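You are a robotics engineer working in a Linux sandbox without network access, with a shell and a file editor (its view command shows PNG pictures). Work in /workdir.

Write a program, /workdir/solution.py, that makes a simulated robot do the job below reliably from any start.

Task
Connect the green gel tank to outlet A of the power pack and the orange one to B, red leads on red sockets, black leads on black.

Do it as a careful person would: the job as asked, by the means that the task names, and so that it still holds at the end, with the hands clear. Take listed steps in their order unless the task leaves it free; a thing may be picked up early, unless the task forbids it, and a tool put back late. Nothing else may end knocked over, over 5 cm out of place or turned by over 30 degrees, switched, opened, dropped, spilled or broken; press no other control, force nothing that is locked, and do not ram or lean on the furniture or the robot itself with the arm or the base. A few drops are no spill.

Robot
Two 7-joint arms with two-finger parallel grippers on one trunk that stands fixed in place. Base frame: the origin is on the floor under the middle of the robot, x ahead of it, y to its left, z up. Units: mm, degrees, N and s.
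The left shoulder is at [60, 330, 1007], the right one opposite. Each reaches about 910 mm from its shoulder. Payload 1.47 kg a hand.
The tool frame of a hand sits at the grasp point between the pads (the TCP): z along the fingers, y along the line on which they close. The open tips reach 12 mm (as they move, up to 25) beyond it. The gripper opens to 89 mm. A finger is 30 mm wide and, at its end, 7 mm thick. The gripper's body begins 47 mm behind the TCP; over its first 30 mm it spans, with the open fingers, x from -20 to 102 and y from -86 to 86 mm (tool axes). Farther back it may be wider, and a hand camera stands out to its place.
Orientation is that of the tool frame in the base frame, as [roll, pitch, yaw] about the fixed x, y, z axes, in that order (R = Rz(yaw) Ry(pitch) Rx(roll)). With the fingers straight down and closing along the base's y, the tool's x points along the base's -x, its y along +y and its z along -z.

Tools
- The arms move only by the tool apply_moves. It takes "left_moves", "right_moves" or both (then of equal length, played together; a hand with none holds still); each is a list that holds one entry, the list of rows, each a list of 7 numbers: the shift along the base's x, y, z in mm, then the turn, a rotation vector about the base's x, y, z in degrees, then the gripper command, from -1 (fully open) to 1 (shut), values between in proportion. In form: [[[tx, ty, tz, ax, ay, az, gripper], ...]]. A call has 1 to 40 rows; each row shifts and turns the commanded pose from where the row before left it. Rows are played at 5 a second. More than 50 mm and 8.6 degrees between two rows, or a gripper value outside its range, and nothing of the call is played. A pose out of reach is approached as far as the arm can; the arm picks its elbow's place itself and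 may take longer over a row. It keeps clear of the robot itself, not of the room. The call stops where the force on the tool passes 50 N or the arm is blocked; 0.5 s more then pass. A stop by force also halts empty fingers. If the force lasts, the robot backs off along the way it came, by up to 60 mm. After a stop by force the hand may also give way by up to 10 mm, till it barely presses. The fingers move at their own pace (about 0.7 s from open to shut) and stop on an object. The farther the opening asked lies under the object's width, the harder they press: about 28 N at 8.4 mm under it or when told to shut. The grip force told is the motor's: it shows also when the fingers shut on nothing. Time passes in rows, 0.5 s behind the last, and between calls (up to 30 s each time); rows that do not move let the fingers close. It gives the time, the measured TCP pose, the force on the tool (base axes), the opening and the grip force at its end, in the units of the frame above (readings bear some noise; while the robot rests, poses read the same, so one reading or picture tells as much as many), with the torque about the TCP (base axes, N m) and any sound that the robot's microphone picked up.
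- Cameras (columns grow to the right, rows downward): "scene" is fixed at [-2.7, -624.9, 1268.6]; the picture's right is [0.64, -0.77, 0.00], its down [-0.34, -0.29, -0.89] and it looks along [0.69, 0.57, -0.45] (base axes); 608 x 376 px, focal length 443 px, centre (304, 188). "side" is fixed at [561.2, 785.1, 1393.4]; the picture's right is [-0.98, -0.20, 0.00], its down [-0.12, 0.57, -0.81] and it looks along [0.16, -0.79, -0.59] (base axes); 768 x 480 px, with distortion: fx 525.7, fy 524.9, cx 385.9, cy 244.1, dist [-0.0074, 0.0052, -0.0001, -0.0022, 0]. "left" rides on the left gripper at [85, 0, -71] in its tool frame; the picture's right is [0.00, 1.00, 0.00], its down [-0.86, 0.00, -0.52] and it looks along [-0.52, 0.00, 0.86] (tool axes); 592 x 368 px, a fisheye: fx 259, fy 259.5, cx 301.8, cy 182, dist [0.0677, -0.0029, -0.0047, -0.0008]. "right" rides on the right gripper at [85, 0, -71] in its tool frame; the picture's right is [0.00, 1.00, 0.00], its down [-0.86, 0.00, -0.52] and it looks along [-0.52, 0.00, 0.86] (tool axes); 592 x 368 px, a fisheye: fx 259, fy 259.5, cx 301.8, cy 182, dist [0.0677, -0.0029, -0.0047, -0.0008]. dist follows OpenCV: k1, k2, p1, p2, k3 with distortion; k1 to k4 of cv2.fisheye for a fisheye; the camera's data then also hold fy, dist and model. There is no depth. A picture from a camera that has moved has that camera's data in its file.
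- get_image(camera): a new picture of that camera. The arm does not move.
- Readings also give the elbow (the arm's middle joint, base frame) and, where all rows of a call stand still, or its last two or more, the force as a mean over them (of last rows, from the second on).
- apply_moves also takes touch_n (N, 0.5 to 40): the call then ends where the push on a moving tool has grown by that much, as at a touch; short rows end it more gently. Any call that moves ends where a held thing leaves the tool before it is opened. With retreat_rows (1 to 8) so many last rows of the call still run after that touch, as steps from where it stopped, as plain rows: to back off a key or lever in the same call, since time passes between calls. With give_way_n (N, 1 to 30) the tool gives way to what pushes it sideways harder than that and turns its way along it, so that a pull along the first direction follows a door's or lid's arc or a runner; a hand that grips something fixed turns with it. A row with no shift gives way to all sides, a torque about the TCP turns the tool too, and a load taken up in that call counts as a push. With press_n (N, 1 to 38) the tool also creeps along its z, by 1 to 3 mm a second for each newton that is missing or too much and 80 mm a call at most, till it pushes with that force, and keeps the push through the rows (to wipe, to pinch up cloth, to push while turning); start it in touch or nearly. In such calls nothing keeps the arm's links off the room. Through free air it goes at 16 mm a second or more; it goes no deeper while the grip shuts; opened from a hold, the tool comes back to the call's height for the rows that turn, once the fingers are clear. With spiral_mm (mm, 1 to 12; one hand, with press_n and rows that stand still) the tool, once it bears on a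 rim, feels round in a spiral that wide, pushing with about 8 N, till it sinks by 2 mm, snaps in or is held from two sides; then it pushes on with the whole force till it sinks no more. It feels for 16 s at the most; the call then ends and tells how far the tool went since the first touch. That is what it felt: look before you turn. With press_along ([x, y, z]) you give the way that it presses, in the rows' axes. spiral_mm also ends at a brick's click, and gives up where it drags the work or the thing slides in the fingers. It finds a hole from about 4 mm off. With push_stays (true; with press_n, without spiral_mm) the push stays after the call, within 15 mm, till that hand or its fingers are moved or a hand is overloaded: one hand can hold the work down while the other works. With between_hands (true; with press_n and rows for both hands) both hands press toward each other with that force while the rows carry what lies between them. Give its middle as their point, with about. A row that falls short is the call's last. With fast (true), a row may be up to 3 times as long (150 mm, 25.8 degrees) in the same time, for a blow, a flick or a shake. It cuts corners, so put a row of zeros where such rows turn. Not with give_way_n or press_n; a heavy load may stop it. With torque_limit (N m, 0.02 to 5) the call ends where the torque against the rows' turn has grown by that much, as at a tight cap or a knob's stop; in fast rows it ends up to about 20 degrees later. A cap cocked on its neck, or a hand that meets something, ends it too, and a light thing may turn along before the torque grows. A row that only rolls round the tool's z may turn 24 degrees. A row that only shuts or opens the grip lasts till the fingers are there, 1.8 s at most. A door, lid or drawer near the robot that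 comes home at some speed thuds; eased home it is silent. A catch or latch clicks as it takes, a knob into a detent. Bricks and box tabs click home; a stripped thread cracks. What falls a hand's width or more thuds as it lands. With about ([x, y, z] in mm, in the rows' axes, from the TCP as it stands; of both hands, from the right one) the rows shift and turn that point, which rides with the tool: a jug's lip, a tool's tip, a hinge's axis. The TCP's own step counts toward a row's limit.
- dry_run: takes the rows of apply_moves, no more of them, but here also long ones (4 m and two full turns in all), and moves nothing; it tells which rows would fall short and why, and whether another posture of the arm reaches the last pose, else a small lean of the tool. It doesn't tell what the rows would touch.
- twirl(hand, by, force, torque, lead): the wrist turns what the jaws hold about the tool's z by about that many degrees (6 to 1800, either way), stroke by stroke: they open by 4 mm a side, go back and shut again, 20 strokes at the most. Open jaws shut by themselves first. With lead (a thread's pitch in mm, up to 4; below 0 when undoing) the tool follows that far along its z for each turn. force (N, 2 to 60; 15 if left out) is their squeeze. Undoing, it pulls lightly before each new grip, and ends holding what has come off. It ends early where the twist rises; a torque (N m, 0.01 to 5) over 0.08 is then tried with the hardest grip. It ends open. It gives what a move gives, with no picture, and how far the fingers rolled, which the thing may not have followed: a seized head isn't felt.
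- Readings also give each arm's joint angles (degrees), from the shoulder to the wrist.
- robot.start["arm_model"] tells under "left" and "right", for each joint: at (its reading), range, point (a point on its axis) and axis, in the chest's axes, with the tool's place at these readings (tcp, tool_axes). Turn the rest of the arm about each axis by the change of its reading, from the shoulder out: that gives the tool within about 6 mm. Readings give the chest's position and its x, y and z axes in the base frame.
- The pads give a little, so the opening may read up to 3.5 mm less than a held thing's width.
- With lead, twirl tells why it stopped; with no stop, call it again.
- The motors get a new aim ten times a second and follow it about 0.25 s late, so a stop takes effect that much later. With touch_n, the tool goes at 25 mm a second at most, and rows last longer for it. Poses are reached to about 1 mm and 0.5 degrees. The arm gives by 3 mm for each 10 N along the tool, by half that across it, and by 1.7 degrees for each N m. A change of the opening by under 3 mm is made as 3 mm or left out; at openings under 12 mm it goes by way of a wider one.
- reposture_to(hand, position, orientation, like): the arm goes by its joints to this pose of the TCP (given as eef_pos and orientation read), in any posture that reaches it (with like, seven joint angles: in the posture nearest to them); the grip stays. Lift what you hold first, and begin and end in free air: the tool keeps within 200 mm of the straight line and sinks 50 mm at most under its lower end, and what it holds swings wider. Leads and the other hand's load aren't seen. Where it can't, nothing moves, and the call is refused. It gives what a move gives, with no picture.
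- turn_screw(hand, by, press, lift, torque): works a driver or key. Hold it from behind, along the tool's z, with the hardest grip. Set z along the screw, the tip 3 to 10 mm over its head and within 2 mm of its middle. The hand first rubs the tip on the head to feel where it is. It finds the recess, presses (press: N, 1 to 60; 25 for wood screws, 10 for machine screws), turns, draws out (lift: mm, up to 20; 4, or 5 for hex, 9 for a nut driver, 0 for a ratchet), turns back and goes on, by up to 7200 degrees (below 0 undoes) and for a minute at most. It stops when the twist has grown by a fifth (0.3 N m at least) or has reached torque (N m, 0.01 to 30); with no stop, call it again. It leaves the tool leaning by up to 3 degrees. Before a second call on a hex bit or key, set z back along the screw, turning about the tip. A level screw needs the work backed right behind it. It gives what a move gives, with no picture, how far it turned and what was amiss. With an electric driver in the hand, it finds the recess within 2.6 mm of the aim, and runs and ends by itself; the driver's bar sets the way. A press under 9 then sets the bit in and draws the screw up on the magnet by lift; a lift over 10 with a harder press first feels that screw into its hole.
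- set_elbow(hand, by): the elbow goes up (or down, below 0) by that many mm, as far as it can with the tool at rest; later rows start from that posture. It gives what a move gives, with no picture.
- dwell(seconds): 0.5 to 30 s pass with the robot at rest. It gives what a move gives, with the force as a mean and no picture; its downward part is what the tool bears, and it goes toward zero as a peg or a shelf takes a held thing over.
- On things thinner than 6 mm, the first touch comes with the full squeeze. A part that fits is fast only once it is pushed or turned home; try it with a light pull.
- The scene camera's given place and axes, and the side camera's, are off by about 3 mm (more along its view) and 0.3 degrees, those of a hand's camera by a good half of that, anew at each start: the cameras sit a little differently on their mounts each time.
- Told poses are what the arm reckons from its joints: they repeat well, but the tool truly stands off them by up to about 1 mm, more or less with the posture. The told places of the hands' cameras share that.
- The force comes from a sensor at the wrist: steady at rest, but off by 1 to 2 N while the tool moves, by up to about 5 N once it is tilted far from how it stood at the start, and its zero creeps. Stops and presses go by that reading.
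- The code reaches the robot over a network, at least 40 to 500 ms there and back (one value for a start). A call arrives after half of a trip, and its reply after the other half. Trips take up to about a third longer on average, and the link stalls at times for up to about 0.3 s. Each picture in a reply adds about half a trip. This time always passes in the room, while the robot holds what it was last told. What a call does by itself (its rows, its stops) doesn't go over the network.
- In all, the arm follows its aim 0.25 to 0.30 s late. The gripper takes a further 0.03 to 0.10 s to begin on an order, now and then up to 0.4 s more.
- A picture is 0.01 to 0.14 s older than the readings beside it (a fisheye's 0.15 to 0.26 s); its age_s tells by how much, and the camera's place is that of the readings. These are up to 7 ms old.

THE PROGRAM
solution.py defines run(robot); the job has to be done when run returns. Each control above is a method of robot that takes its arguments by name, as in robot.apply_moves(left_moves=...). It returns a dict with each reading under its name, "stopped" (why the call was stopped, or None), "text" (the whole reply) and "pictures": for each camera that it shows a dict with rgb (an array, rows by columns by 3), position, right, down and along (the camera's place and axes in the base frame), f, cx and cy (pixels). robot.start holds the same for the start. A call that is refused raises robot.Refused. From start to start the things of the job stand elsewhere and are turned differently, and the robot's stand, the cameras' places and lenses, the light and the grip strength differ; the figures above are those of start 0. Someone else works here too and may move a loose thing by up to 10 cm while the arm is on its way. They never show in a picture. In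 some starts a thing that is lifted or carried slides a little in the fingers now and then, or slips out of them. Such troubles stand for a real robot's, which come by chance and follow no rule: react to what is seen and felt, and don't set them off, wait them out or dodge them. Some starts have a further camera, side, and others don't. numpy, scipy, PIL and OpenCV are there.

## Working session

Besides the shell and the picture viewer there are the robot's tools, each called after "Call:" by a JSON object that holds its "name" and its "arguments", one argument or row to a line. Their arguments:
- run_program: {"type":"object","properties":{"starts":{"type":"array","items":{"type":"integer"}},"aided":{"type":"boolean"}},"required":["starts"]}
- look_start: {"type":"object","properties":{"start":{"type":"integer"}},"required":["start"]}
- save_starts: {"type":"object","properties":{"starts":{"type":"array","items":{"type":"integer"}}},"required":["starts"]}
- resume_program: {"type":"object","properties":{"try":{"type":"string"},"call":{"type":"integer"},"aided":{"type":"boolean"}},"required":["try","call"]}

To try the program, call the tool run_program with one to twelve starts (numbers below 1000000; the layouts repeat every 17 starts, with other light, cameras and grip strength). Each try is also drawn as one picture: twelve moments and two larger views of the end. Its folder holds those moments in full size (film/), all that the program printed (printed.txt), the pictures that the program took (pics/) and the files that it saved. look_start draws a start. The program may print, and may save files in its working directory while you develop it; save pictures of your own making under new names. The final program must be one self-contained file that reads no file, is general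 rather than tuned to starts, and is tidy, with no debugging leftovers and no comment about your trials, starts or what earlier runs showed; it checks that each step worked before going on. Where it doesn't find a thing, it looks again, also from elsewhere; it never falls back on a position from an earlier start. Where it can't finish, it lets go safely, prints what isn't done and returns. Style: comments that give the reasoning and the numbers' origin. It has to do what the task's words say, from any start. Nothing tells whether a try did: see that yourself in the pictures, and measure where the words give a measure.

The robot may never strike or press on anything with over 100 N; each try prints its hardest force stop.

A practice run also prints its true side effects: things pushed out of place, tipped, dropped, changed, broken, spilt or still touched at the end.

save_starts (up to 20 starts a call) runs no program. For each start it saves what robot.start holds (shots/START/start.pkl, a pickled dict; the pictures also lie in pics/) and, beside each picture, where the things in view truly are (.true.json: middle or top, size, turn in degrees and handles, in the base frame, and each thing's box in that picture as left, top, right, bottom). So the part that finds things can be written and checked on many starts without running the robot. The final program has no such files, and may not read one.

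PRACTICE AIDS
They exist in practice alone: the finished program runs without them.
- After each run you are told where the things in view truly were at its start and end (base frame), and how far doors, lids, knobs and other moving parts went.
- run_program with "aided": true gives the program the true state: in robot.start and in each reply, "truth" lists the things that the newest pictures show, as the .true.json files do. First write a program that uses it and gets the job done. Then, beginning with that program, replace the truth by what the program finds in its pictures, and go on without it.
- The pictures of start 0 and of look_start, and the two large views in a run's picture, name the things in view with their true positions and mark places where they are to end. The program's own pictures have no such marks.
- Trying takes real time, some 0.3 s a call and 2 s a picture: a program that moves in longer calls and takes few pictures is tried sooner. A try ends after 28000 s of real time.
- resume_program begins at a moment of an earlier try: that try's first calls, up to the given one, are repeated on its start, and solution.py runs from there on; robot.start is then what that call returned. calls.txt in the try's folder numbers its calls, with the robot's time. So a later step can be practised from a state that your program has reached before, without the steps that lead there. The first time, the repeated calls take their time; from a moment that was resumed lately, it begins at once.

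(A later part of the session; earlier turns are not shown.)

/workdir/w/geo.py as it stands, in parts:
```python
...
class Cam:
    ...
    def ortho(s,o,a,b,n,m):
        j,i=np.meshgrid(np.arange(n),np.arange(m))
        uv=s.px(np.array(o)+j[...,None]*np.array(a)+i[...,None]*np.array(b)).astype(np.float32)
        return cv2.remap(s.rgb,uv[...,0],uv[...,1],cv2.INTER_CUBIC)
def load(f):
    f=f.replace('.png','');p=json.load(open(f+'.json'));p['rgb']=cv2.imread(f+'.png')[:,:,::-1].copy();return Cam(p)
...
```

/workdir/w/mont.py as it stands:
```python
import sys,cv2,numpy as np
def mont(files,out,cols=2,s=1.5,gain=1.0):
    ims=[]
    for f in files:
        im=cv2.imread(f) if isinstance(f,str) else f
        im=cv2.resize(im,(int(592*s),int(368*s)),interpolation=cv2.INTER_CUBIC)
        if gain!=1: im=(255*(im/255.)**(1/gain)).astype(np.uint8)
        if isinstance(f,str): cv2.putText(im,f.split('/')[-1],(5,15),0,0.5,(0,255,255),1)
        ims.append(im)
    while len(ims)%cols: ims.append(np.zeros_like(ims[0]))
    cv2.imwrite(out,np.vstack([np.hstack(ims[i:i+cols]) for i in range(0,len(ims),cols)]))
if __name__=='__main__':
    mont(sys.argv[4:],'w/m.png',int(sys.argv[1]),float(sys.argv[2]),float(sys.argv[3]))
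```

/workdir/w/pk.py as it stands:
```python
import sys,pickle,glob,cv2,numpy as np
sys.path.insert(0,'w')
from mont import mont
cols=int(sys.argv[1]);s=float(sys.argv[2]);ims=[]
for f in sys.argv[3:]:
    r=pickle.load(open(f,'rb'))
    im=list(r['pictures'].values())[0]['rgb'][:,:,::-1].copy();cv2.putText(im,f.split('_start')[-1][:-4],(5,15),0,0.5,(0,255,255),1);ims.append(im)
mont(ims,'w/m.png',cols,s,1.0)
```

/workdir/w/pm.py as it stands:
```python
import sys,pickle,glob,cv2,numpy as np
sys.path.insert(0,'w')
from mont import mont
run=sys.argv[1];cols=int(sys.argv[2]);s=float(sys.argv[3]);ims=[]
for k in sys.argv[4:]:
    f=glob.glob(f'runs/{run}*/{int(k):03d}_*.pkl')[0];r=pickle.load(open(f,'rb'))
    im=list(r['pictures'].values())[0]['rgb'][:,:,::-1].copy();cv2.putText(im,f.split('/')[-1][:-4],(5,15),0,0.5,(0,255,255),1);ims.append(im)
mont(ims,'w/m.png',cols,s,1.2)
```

View /workdir/w/m.png

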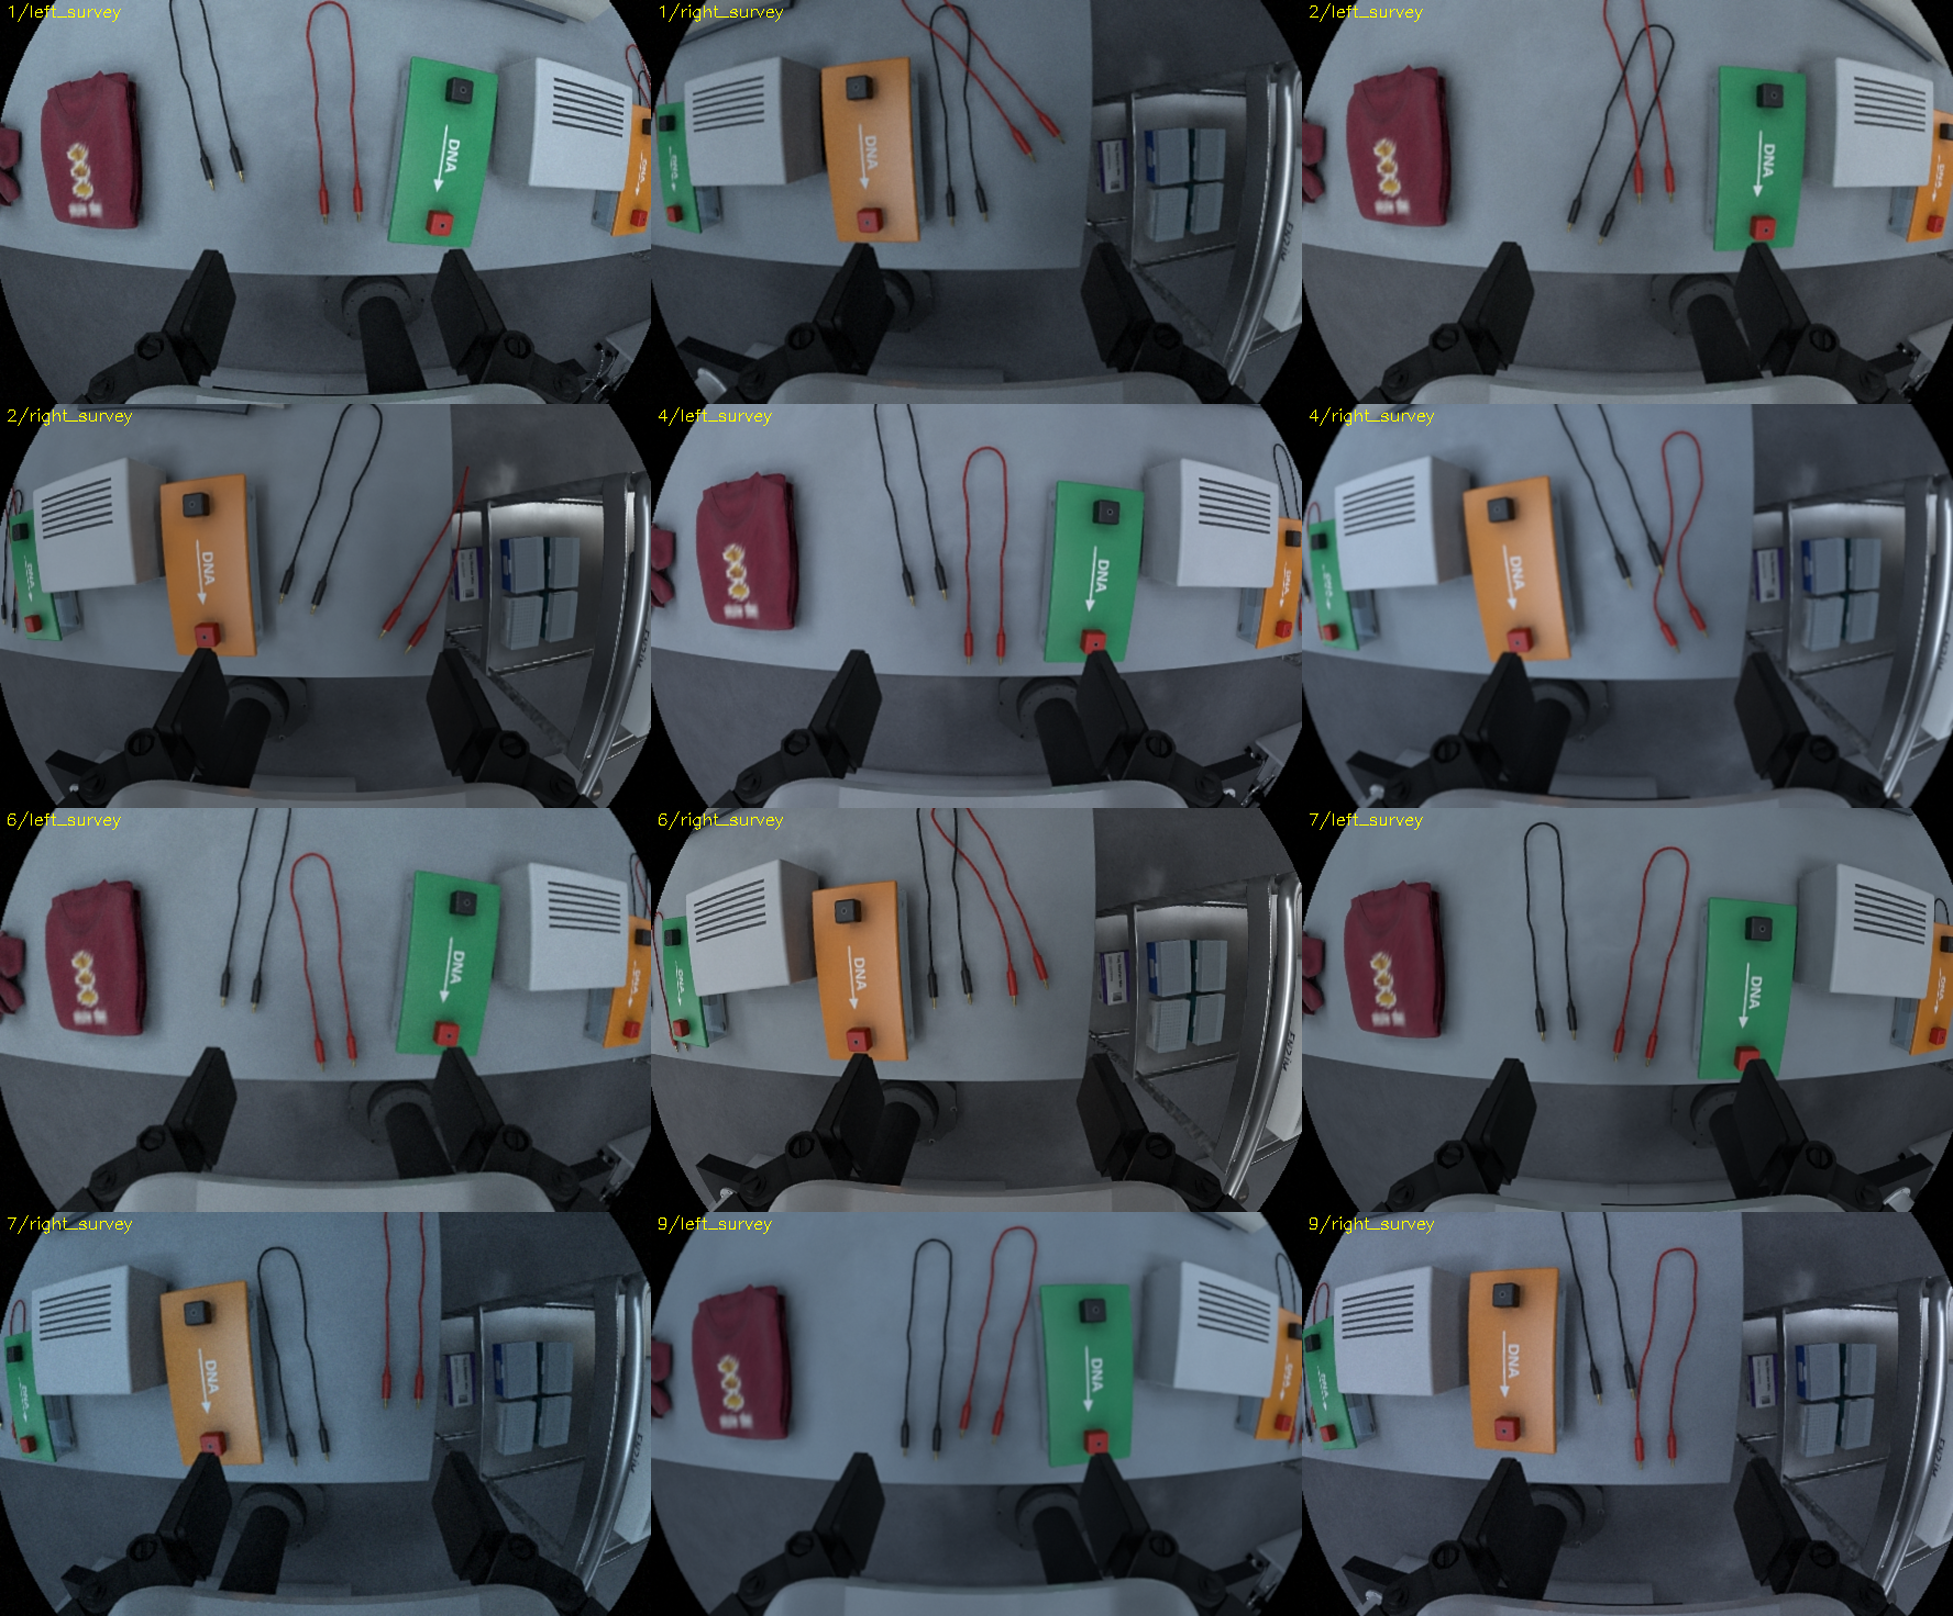

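```bash
cd /workdir; ls runs/008_start4 runs/008_start2 | head -50; python3 w/pk.py 3 1.1 runs/008_start{4,9}/{left_near0,right_near1,left_hoverred,right_hoverblack}.pkl runs/008_start{4,9}/*_pack.pkl runs/008_start{4,9}/*_packhover.pkl
```

```text
runs/008_start2:
calls.txt
film
film.png
left_hoverblack.pkl
left_hoverred.pkl
left_near0.pkl
left_near1.pkl
left_pack.pkl
left_packhover.pkl
left_survey.pkl
pics
printed.txt
right_hold.pkl
right_hoverblack.pkl
right_hoverred.pkl
right_near0.pkl
right_near1.pkl
right_survey.pkl
scene_hold.pkl
solution.py

runs/008_start4:
calls.txt
film
film.png
left_hoverblack.pkl
left_hoverred.pkl
left_near0.pkl
left_near1.pkl
left_pack.pkl
left_packhover.pkl
left_survey.pkl
pics
printed.txt
right_hold.pkl
right_hoverblack.pkl
right_hoverred.pkl
right_near0.pkl
right_near1.pkl
right_survey.pkl
scene_hold.pkl
solution.py
```

View /workdir/w/m.png

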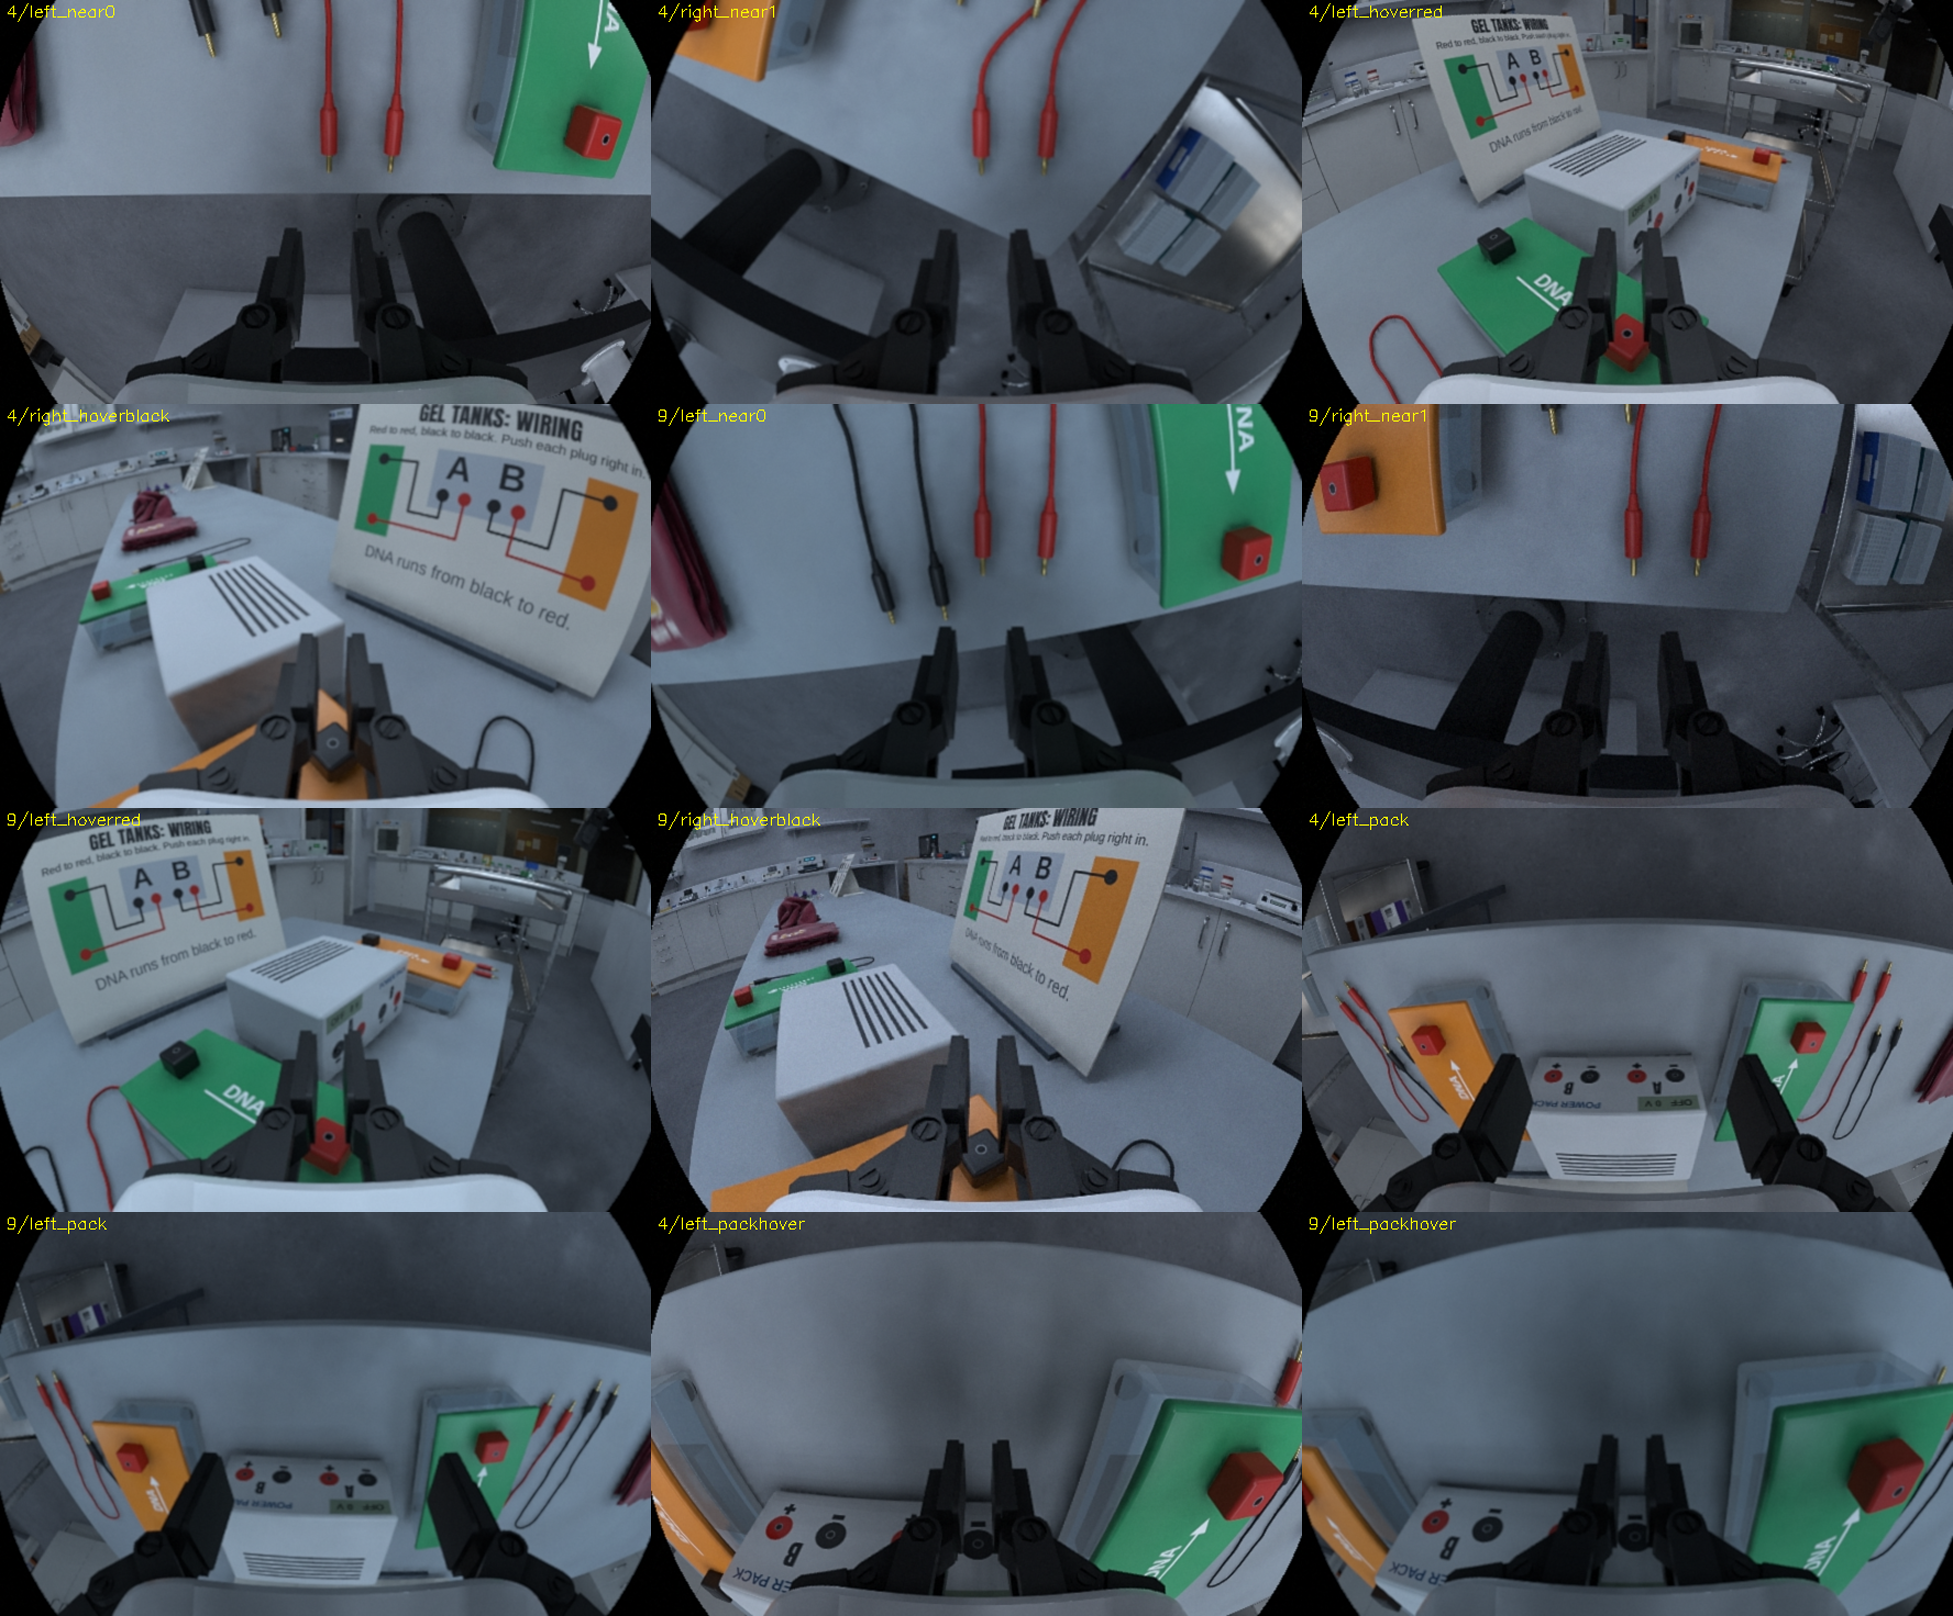

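```bash
cd /workdir; ls runs/007_start3/*.pkl | xargs -n1 basename | tr '\n' ' '; python3 w/pm.py 007 3 1.1 5 6 8 9 14 15 16 18 19 25 28 29
```

```text
001_survey.pkl 002_scene.pkl 003_high.pkl 004_near.pkl 005_held.pkl 006_hover.pkl 007_close.pkl 008_seated.pkl 009_after.pkl 010_survey.pkl 011_scene.pkl 012_high.pkl 013_near.pkl 014_held.pkl 015_packhigh.pkl 016_hover.pkl 017_close.pkl 018_seated.pkl 019_after.pkl 020_survey.pkl 021_scene.pkl 022_high.pkl 023_near.pkl 024_held.pkl 025_hover.pkl 026_close.pkl 027_seated.pkl 028_after.pkl 029_survey.pkl 030_scene.pkl 031_high.pkl 032_near.pkl 033_held.pkl 034_packhigh.pkl 035_hover.pkl 036_close.pkl 037_seated.pkl 038_after.pkl 039_survey.pkl 040_scene.pkl 041_high.pkl 042_near.pkl 043_held.pkl 044_hover.pkl 045_close.pkl 046_seated.pkl 047_after.pkl 048_survey.pkl 049_scene.pkl 050_high.pkl 051_near.pkl 052_held.pkl 053_packhigh.pkl 054_hover.pkl 055_close.pkl 056_seated.pkl 057_after.pkl 058_survey.pkl 059_scene.pkl 060_high.pkl 061_near.pkl 062_held.pkl 063_hover.pkl 064_close.pkl 065_seated.pkl 066_after.pkl 067_survey.pkl 068_scene.pkl 069_high.pkl 070_near.pkl 071_held.pkl 072_packhigh.pkl 073_hover.pkl 074_close.pkl 075_seated.pkl 076_after.pkl 077_end.pkl 078_end.pkl 
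```

View /workdir/w/m.png

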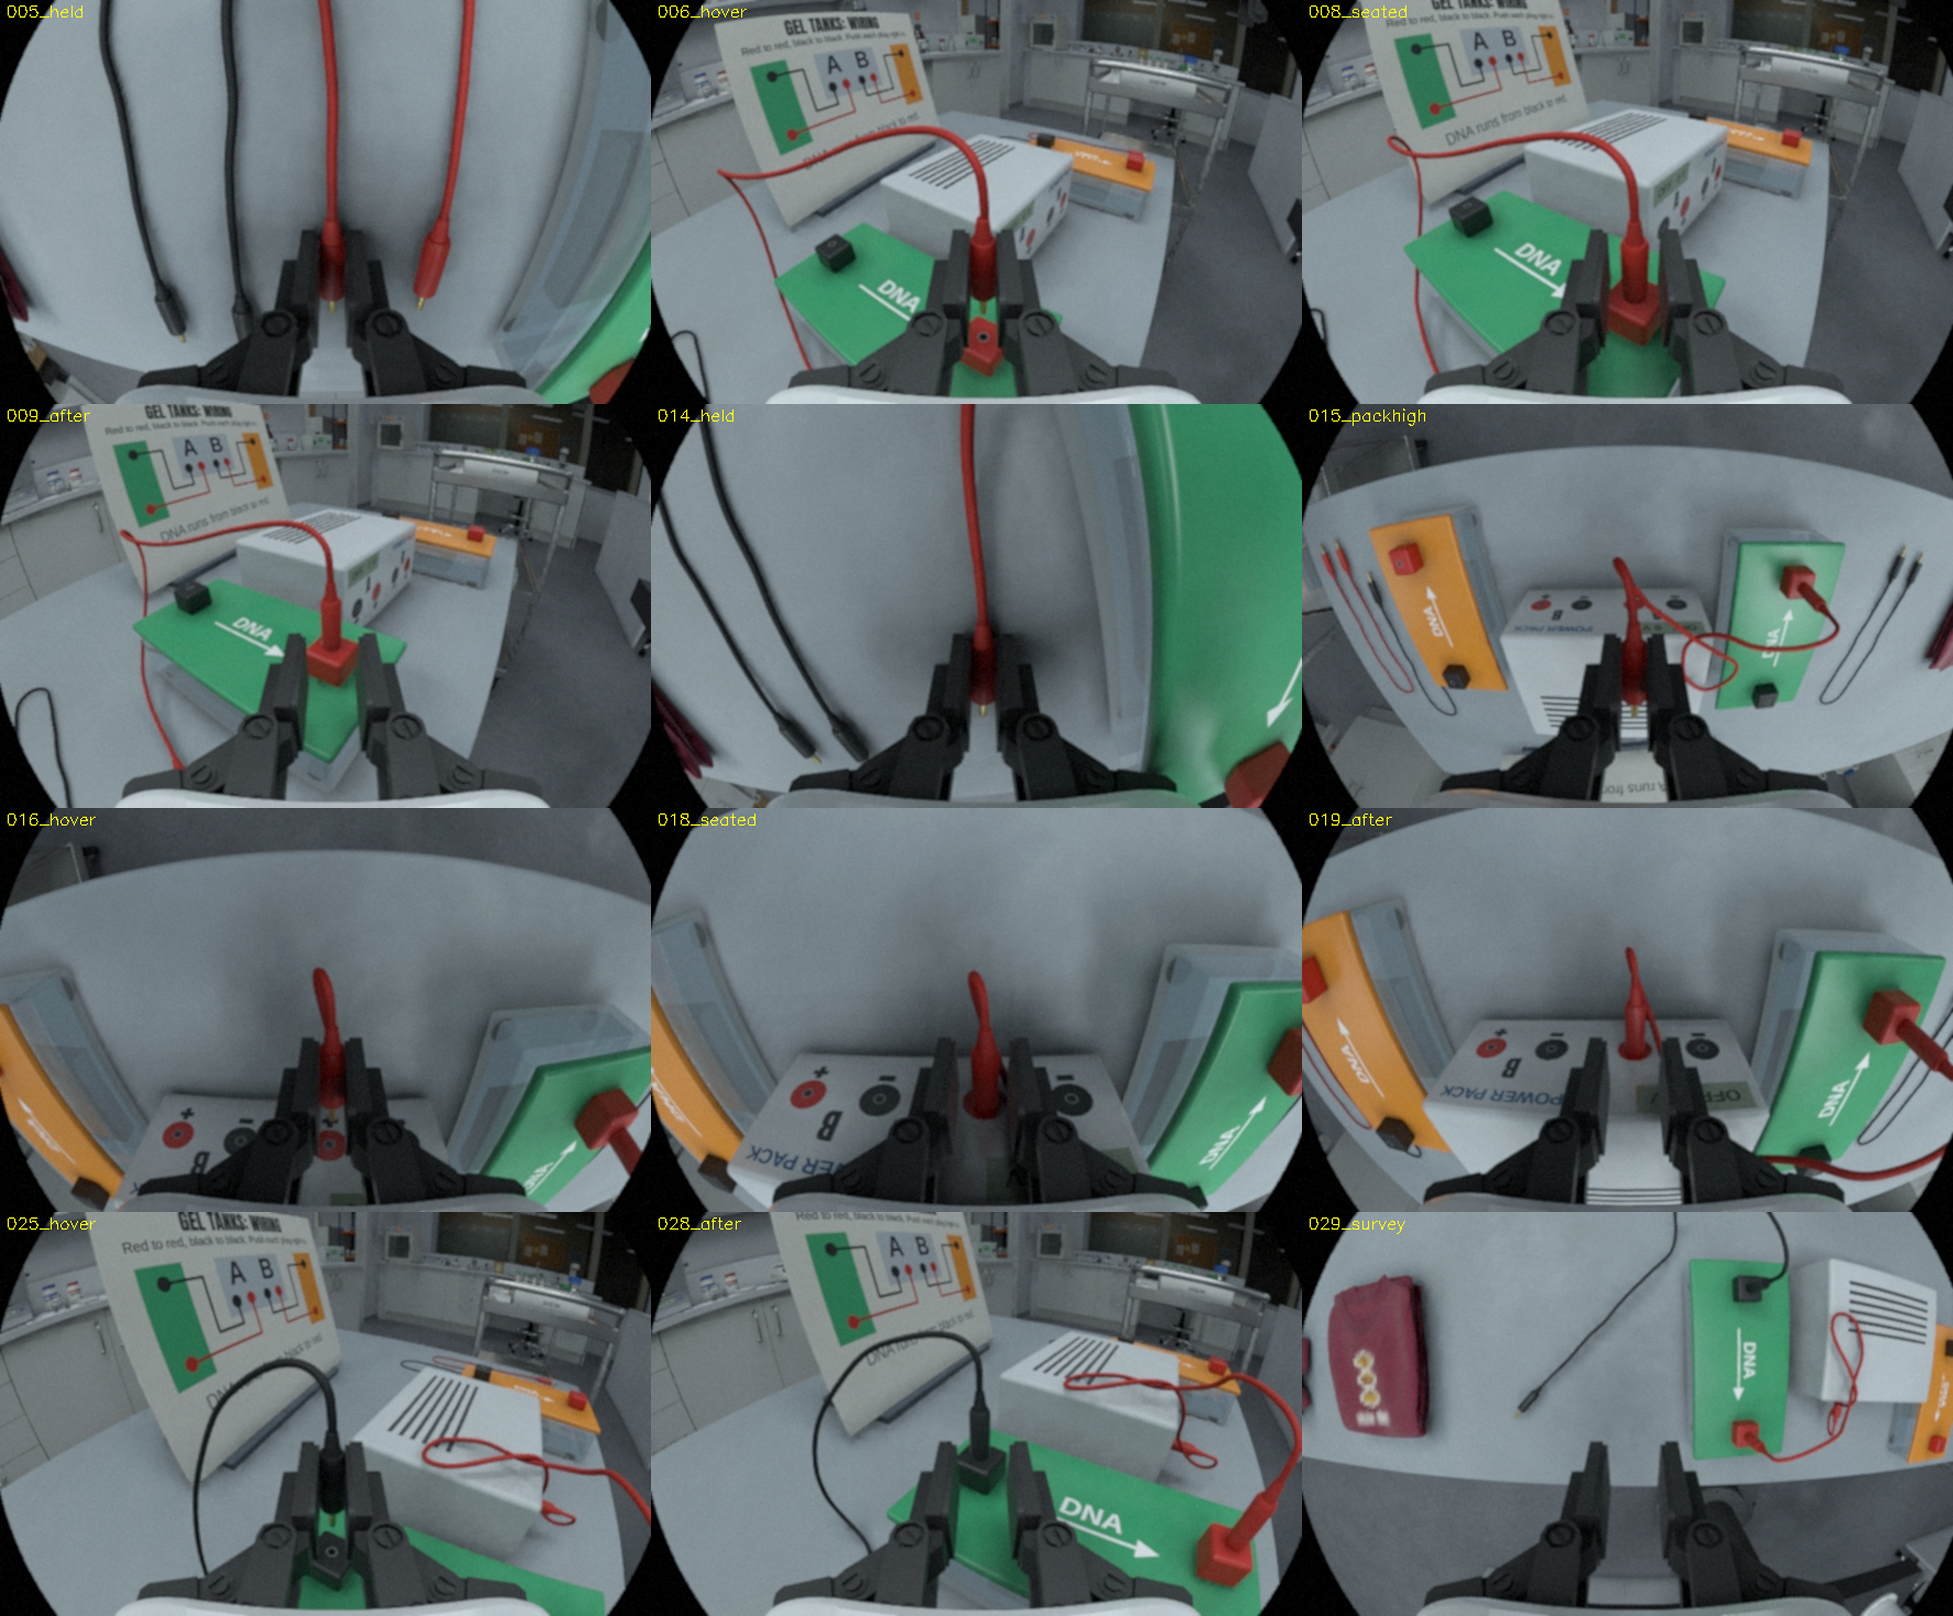

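```bash
cd /workdir; python3 - <<'E'
import pickle,numpy as np
s=pickle.load(open('shots/0/start.pkl','rb'))
print(s.keys())
for h in ('left','right'): print(h,s['arm_model'][h])
for i in range(17):
    s=pickle.load(open(f'shots/{i}/start.pkl','rb'))
    print(i,*[(np.round(s[h+'_eef_pos']).astype(int).tolist(),np.round(s[h+'_joint angles']).astype(int).tolist()) for h in('left','right')],round(s['left_orientation'][2]),round(s['right_orientation'][2]))
E
cut -c1-200 runs/008_start4/printed.txt | head -40
```

```text
dict_keys(['stopped', 'text', 't', 'left_eef_pos', 'left_orientation', 'left_wrist_force', 'left_torque', 'left_gripper_width', 'left_gripper_force', 'left_joint angles', 'left_elbow', 'right_eef_pos', 'right_orientation', 'right_wrist_force', 'right_torque', 'right_gripper_width', 'right_gripper_force', 'right_joint angles', 'right_elbow', 'chest position', 'chest axes', 'pictures', 'arm_model'])
left {'at': [40.02, -12.57, -13.47, 118.59, -3.04, 73.67, -152.3], 'range': [[-175.0, 175.0], [-116.0, 118.0], [-175.0, 175.0], [-3.0, 181.0], [-175.0, 175.0], [-95.0, 178.0], [-175.0, 175.0]], 'point': [[60.0, 330.0, 0.0], [60.0, 330.0, 0.0], [11.2, 371.0, 286.0], [57.2, 348.3, 297.1], [369.3, 189.0, 275.1], [369.3, 189.0, 275.1], [436.6, 153.7, 178.0]], 'axis': [[0.0, 0.0, -1.0], [0.6431, 0.7658, 0.0], [0.1667, -0.14, -0.976], [0.4512, 0.891, -0.0507], [-0.8496, 0.4462, 0.2812], [0.465, 0.8853, 0.0002], [0.0, -0.0002, 1.0]], 'slides': [False, False, False, False, False, False, False], 'tcp': [436.6, 153.7, 28.3], 'tool_axes': [[-1.0, 0.0003, 0.0], [0.0003, 1.0, 0.0002], [0.0, 0.0002, -1.0]]}
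right {'at': [56.98, -20.96, -18.55, 110.44, -6.46, 89.5, -140.31], 'range': [[-175.0, 175.0], [-116.0, 118.0], [-175.0, 175.0], [-3.0, 181.0], [-175.0, 175.0], [-95.0, 178.0], [-175.0, 175.0]], 'point': [[60.0, -330.0, 0.0], [60.0, -330.0, 0.0], [2.9, -417.9, 273.6], [42.2, -388.0, 291.4], [312.1, -175.9, 365.6], [312.1, -175.9, 365.6], [370.6, -127.3, 268.6]], 'axis': [[0.0, 0.0, 1.0], [-0.8385, 0.5449, 0.0], [-0.1949, -0.2999, 0.9338], [-0.6331, 0.7657, 0.1138], [0.77, 0.6379, -0.0083], [-0.638, 0.7701, 0.0013], [-0.0005, 0.0013, -1.0]], 'slides': [False, False, False, False, False, False, False], 'tcp': [370.5, -127.1, 118.8], 'tool_axes': [[-1.0, 0.0009, 0.0005], [0.0009, 1.0, 0.0013], [-0.0005, 0.0013, -1.0]]}
0 ([437, 154, 1035], [40, -13, -14, 119, -3, 74, -152]) ([370, -127, 1126], [57, -21, -18, 110, -6, 90, -140]) -180 180
1 ([449, 109, 1047], [33, -6, -3, 111, 0, 76, -150]) ([409, -217, 1041], [79, -36, -46, 125, -25, 82, -138]) 180 -180
2 ([354, 166, 1126], [52, -28, -17, 116, -8, 91, -143]) ([412, -209, 1075], [79, -33, -45, 119, -23, 86, -139]) 180 -180
3 ([417, 201, 1056], [38, -20, -15, 122, -5, 78, -155]) ([371, -126, 1105], [59, -22, -20, 114, -7, 86, -140]) -180 -180
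4 ([442, 140, 1029], [62, -12, -33, 118, -7, 73, -148]) ([418, -198, 1058], [81, -31, -47, 120, -22, 83, -139]) -180 180
5 ([422, 191, 1054], [39, -19, -15, 121, -5, 77, -154]) ([368, -132, 1122], [60, -22, -21, 112, -8, 89, -140]) -180 180
6 ([433, 165, 1064], [40, -14, -14, 116, -3, 78, -153]) ([351, -175, 1127], [64, -31, -25, 116, -13, 93, -138]) 180 180
7 ([333, 206, 1129], [72, -41, -29, 119, -19, 97, -133]) ([445, -128, 1034], [53, -9, -23, 115, -4, 74, -149]) 180 180
8 ([362, 147, 1105], [61, -26, -22, 117, -10, 87, -139]) ([356, -164, 1092], [64, -30, -25, 122, -12, 86, -138]) 180 -180
9 ([431, 170, 1051], [40, -15, -14, 118, -4, 76, -153]) ([359, -156, 1123], [65, -28, -25, 115, -12, 91, -138]) -180 180
10 ([441, 141, 1056], [62, -13, -32, 114, -7, 77, -148]) ([345, -612, 1116], [-44, -14, -1, 108, 0, 87, 136]) 180 180
11 ([415, 203, 1090], [62, -24, -34, 116, -13, 85, -148]) ([410, -215, 1074], [79, -34, -45, 119, -23, 86, -139]) -180 180
12 ([439, 145, 1043], [63, -14, -33, 116, -8, 75, -148]) ([411, -214, 1058], [79, -34, -46, 122, -24, 84, -139]) 180 180
13 ([434, 162, 1041], [40, -14, -14, 119, -3, 75, -153]) ([420, -193, 1042], [82, -31, -49, 122, -23, 80, -138]) 180 180
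14 ([413, 209, 1093], [37, -21, -15, 116, -5, 84, -156]) ([436, -155, 1072], [86, -22, -50, 112, -17, 82, -140]) 180 180
15 ([418, 198, 1035], [39, -20, -16, 125, -5, 74, -155]) ([423, -188, 1077], [82, -28, -47, 116, -20, 85, -139]) 180 180
16 ([349, 177, 1112], [61, -32, -23, 120, -12, 90, -139]) ([430, -172, 1045], [84, -26, -50, 119, -20, 79, -139]) 180 180
right 2.1 [ 431.  -329.4 1050.7] err [1.  0.6 0.7] [  71.7  -41.5  -51.7  122.   -31.4   87.3 -150.1] [  46.  -504.1 1248. ] None
left 4.7 [5.198e+02 1.000e-01 9.313e+02] err [-0.2  0.1  1.3] [  60.    22.3  -28.7   96.9   11.7   63.8 -152.1] [ 158.8  209.9 1261.1] None
left 7.0 [593.6  47.6 802. ] err [-0.2 -0.  -1. ] [  48.9   39.9  -26.1   92.7   20.8   52.6 -163.7] [ 224.9  176.  1201. ] None
right 16.0 [756.6 -18.6 932.8] err [ 0.6 -1.   0.8] [ 24.1  48.7 -11.7  61.2  44.8  55.3 -73.2] [ 296.2 -235.9 1161.9] None
right 18.5 [755.5 -15.6 871.9] err [-0.5  2.  -0.1] [ 25.1  52.6 -11.9  63.9  48.8  50.5 -78. ] [ 304.1 -228.  1143.9] None
right 22.7 [ 429.6 -330.9 1049.3] err [-0.4 -0.9 -0.7] [ 20.8 -39.4 -16.6 142.5 -15.1  56.3  12. ] [ -72.  -396.1 1264.9] None
left 25.3 [560.7  47.4 999.5] err [ 0.7 -0.2 -0.5] [  53.3   21.8  -29.8   86.2   11.1   74.6 -156.7] [ 170.8  224.1 1262.1] None
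left 31.0 [ 639.6  301.6 1021.2] err [-0.4 -0.4  1.2] [ 67.8  18.3 -72.2 105.1  22.4  52.5 -11.7] [ 147.   250.  1280.1] None
left 34.1 [526.3 319.6 861.9] err [0.3 0.6 0.9] [ 67.3  19.5 -68.6 125.7  24.   49.4 -16.5] [ 150.   241.8 1277. ] None
left 36.8 [619.6 349.3 859.9] err [-0.9 -0.9 -1.1] [ 44.8  37.7 -56.7 101.9  36.   60.7 -14.3] [ 234.   219.1 1220.9] None
left 41.5 [568.6 186.3 883.3] err [-0.7  0.9  1.3] [  27.1   28.2  -34.7  138.5  124.    93.7 -156.6] [ 231.   275.9 1245. ] None
left 44.0 [721.2 180.2 881.4] err [ 0.   0.1 -0.6] [  21.9   46.9  -30.5  105.8  130.3   87.8 -142.5] [ 297.1  262.9 1174.1] None
left 49.0 [ 430.6  330.  1050.8] err [0.6 0.  0.8] [-17.  -38.6  13.6 142.3  12.1  55.9  -9.6] [ -73.1  276.  1268.1] None
right 50.9 [ 641.9 -338.2 1020.5] err [ 1.9 -0.2  0.5] [ 23.9   7.7 -26.2 105.5   5.1  49.7  -4.3] [ 148.  -316.  1290.9] None
right 53.7 [ 654.9 -376.   861.9] err [-0.8 -0.   0.9] [ 14.6  32.3 -23.5  93.3  14.8  57.5 -34.7] [ 256.  -300.9 1229.1] None
right 56.4 [ 549.3 -400.7  859.1] err [ 1.  -0.2 -1.9] [ 16.1  13.8 -25.3 120.2   7.9  47.7 -43.6] [ 178.  -319.1 1280.1] None
right 61.3 [ 573.4 -221.4  883. ] err [-1.1  0.   1. ] [   1.3   25.5  -14.3  135.6  114.1   87.6 -160.2] [ 232.  -339.  1249.1] None
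right 64.3 [ 725.  -208.5  883. ] err [-1.  -0.3  1. ] [   3.7   43.4  -12.6  103.3  118.9   80.5 -146. ] [ 299. -326. 1185.] None
right 69.2 [ 431.3 -328.7 1049. ] err [ 1.3  1.3 -1. ] [-23.7 -39.5  19.  142.1  16.9  56.7 -13.5] [ -69. -255. 1265.] None
```

```bash
cd /workdir; sed -n '28,80p' runs/008_start4/solution.py; python3 - <<'E'
import pickle
r=pickle.load(open('/workdir/runs/008_start4/left_survey.pkl','rb'))
print({k:v for k,v in r.items() if k not in('pictures','truth')})
print({k:v for k,v in r['pictures']['left'].items() if k!='rgb'})
print(r['truth'][:3])
E
grep -n -i -m3 "dry_run\|reposture" runs/00[2-6]*/calls.txt | cut -c1-300; grep -h -i -m3 "dry\|would" runs/00[2-6]*/printed.txt | cut -c1-400
```

```text
def run(robot):
    L,R=Hand(robot,'left'),Hand(robot,'right')
    R.go(([430,-330,1050],None))
    L.go(([520,0,930],None));T=L.look('pack')['truth']
    pack=[t for t in T if 'pack' in t['name']][0];n=heading(pack['yaw']+90);l=heading(pack['yaw']+180);c=np.array([*pack['centre'][:2],782])
    L.g=1-2*12/89
    L.go((c-75*n+68*l-61*n+[0,0,21],[pack['yaw']-90,0,0]));L.look('packhover')
    R.g=1;R.go(([450,-330,1020],[0,20,0]),(c+25*n+[0,0,150],[70,35,0]));R.look('hold')
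    R.go((c+25*n+[0,0,90],None))
    pickle.dump(robot.get_image(camera='scene'),open('scene_hold.pkl','wb'))
    R.go((c+25*n+[0,0,200],None),([430,-330,1050],[0,20,0]))
    L.go(([560,L.p[1],1000],None))
    for H in (L,R):
        s=H.side;H.g=-1
        H.go(([640,c[1]+320*s,1020],[0,18,0]));T=H.look('survey')['truth']
        tank=[t for t in T if 'tank' in t['name'] and s*(t['centre'][1]-c[1])>0][0]
        pl=sorted([t for t in T if 'plug' in t['name'] and s*(t['centre'][1]-c[1])>0],key=lambda t:s*t['centre'][1])
        H.g=1-2*22/89
        for i,t in enumerate((pl[1],pl[2])):
            a=t['yaw']+90;H.go((np.array(t['centre'])-25*heading(a)+[0,0,115],[a,0,0]));H.look(f'near{i}')
        H.g=1-2*12/89
        for k,d in (('red',76),('black',-76)):
            hole=np.array([*tank['centre'][:2],821])+d*heading(tank['yaw'])
            H.go((hole+[0,0,100]-20.5*heading(-55*s),[-55*s,90,0]),(hole+[0,0,61]-20.5*heading(-55*s),None));H.look('hover'+k)
        H.go((H.p+[0,30*s,60],None),([430,330*s,1050],[0,20,0]))
{'stopped': None, 'text': 'taken', 'taken': ''}
{'position': array([ 699. ,  302.3, 1115.6]), 'right': array([ 0.0054, -1.    , -0.001 ]), 'down': array([-0.9738, -0.0054,  0.2273]), 'along': array([-2.274e-01, -2.000e-04, -9.738e-01]), 'f': 259.0, 'cx': 301.8, 'cy': 182.0, 'fy': 259.5, 'dist': array([ 0.0677, -0.0029, -0.0047, -0.0008]), 'model': 'fisheye', 'age_s': 0.231}
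[{'name': 'red lead', 'centre': [704.0, 297.0, 742.0], 'corners': [[578.0, 274.0, 746.0], [813.0, 281.0, 742.0], [809.0, 315.0, 742.0], [578.0, 319.0, 746.0]], 'top_z': 746.0}, {'name': 'red banana plug', 'centre': [551.0, 274.0, 746.0], 'size': [12.0, 12.0, 58.0], 'yaw': -90.0, 'tilt': 90, 'foot_top_z': [740.0, 752.0]}, {'name': 'red banana plug', 'centre': [551.0, 319.0, 746.0], 'size': [12.0, 12.0, 58.0], 'yaw': -90.0, 'tilt': 90, 'foot_top_z': [740.0, 752.0]}]
runs/003_start0/calls.txt:20:20 29.0 s dry_run
runs/003_start0/calls.txt:21:21 29.2 s dry_run
runs/003_start0/calls.txt:22:22 29.4 s dry_run
runs/004_start0/calls.txt:20:20 29.0 s dry_run
runs/004_start0/calls.txt:21:21 29.2 s dry_run
runs/004_start0/calls.txt:22:22 29.4 s dry_run
runs/005_start0/calls.txt:20:20 29.0 s dry_run
runs/005_start0/calls.txt:21:21 29.2 s dry_run
runs/005_start0/calls.txt:22:22 29.4 s dry_run
```

```bash
cd /workdir; cat > w/t5.py <<'E'
import sys,pickle,numpy as np,cv2,glob
sys.path.insert(0,'w')
from geo import *
def az(d): return np.array([np.cos(np.radians(d)),np.sin(np.radians(d)),0])
acc=[];lid=[];ring={'red':[],'black':[]};pr=[]
for f in sorted(glob.glob('runs/008_*/*_survey.pkl')):
    r=pickle.load(open(f,'rb'));c=Cam(list(r['pictures'].values())[0])
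    p=[t for t in r['truth'] if 'pack' in t['name']][0];n=az(p['yaw']+90);l=az(p['yaw']+180)
    o=np.array([*p['centre'][:2],834])
    acc.append(c.ortho(o+100*n+110*l,-l*.5,-n*.5,440,400).astype(float))
    t=min([t for t in r['truth'] if 'tank' in t['name']],key=lambda t:abs(t['centre'][1]-c.p[1]));n=-az(t['yaw']);l=np.cross([0,0,1],n)
    if 'left' in f: lid.append(c.ortho(np.array([*t['centre'][:2],802])+130*n+75*l,-l*.65,-n*.65,230,400).astype(float))
a=np.mean(acc,0);g=a[:,180:260,1].mean(1)
print('vent rows (mm behind centre)',[(100-i*.5,round(g[i])) for i in range(3,397) if g[i]==g[i-3:i+4].min() and g[i]<g.max()*.75])
h=a[[i for i in range(3,397) if g[i]==g[i-3:i+4].min() and g[i]<g.max()*.75 and 60<i<300]][:,:,1].mean(0);print([(110-j*.5,round(h[j])) for j in range(60,380,10)])
ims=[]
for f in sorted(glob.glob('runs/008_start[1469]/left_*hover*.pkl')):
    r=pickle.load(open(f,'rb'));c=Cam(list(r['pictures'].values())[0])
    if 'pack' in f:
        p=[t for t in r['truth'] if 'pack' in t['name']][0];n=az(p['yaw']+90);l=az(p['yaw']+180);o=np.array([*p['centre'][:2],782])-75*n+68*l;a1,b1=l,np.array([0,0,1.])
    else:
        t=[t for t in r['truth'] if 'green' in t['name'] and 'tank' in t['name']][0];o=np.array([*t['centre'][:2],821])+az(t['yaw'])*(76 if 'red' in f else -76);b1=-az(-55);a1=np.cross(b1,[0,0,-1])
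    im=c.ortho(o-15*a1-15*b1,a1*.15,b1*.15,200,200);ims.append(np.clip(im*1.8,0,255))
top=np.hstack([a,np.mean(lid,0),np.zeros((400,1200-670,3))])
cv2.imwrite('w/m.png',np.vstack([top,np.hstack(ims[:6]),np.hstack(ims[6:12])])[:,:,::-1].astype(np.uint8))
E
python3 w/t5.py
```

```text
vent rows (mm behind centre) [(88.0, 122), (78.0, 120), (53.0, 107), (43.0, 106), (33.0, 104), (23.0, 104), (13.0, 103), (3.0, 101), (-79.0, 96)]
[(80.0, 168), (75.0, 162), (70.0, 127), (65.0, 105), (60.0, 103), (55.0, 103), (50.0, 103), (45.0, 103), (40.0, 103), (35.0, 103), (30.0, 103), (25.0, 104), (20.0, 104), (15.0, 104), (10.0, 104), (5.0, 104), (0.0, 105), (-5.0, 104), (-10.0, 104), (-15.0, 105), (-20.0, 105), (-25.0, 106), (-30.0, 105), (-35.0, 107), (-40.0, 106), (-45.0, 107), (-50.0, 107), (-55.0, 107), (-60.0, 108), (-65.0, 114), (-70.0, 145), (-75.0, 164)]Traceback (most recent call last):
  File "/workdir/w/t5.py", line 22, in <module>
    t=[t for t in r['truth'] if 'green' in t['name'] and 'tank' in t['name']][0];o=np.array([*t['centre'][:2],821])+az(t['yaw'])*(76 if 'red' in f else -76);b1=-az(-55);a1=np.cross(b1,[0,0,-1])
      ~~~~~~~~~~~~~~~~~~~~~~~~~~~~~~~~~~~~~~~~~~~~~~~~~~~~~~~~~~~~~~~~~~~~~~~^^^
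IndexError: list index out of range
```

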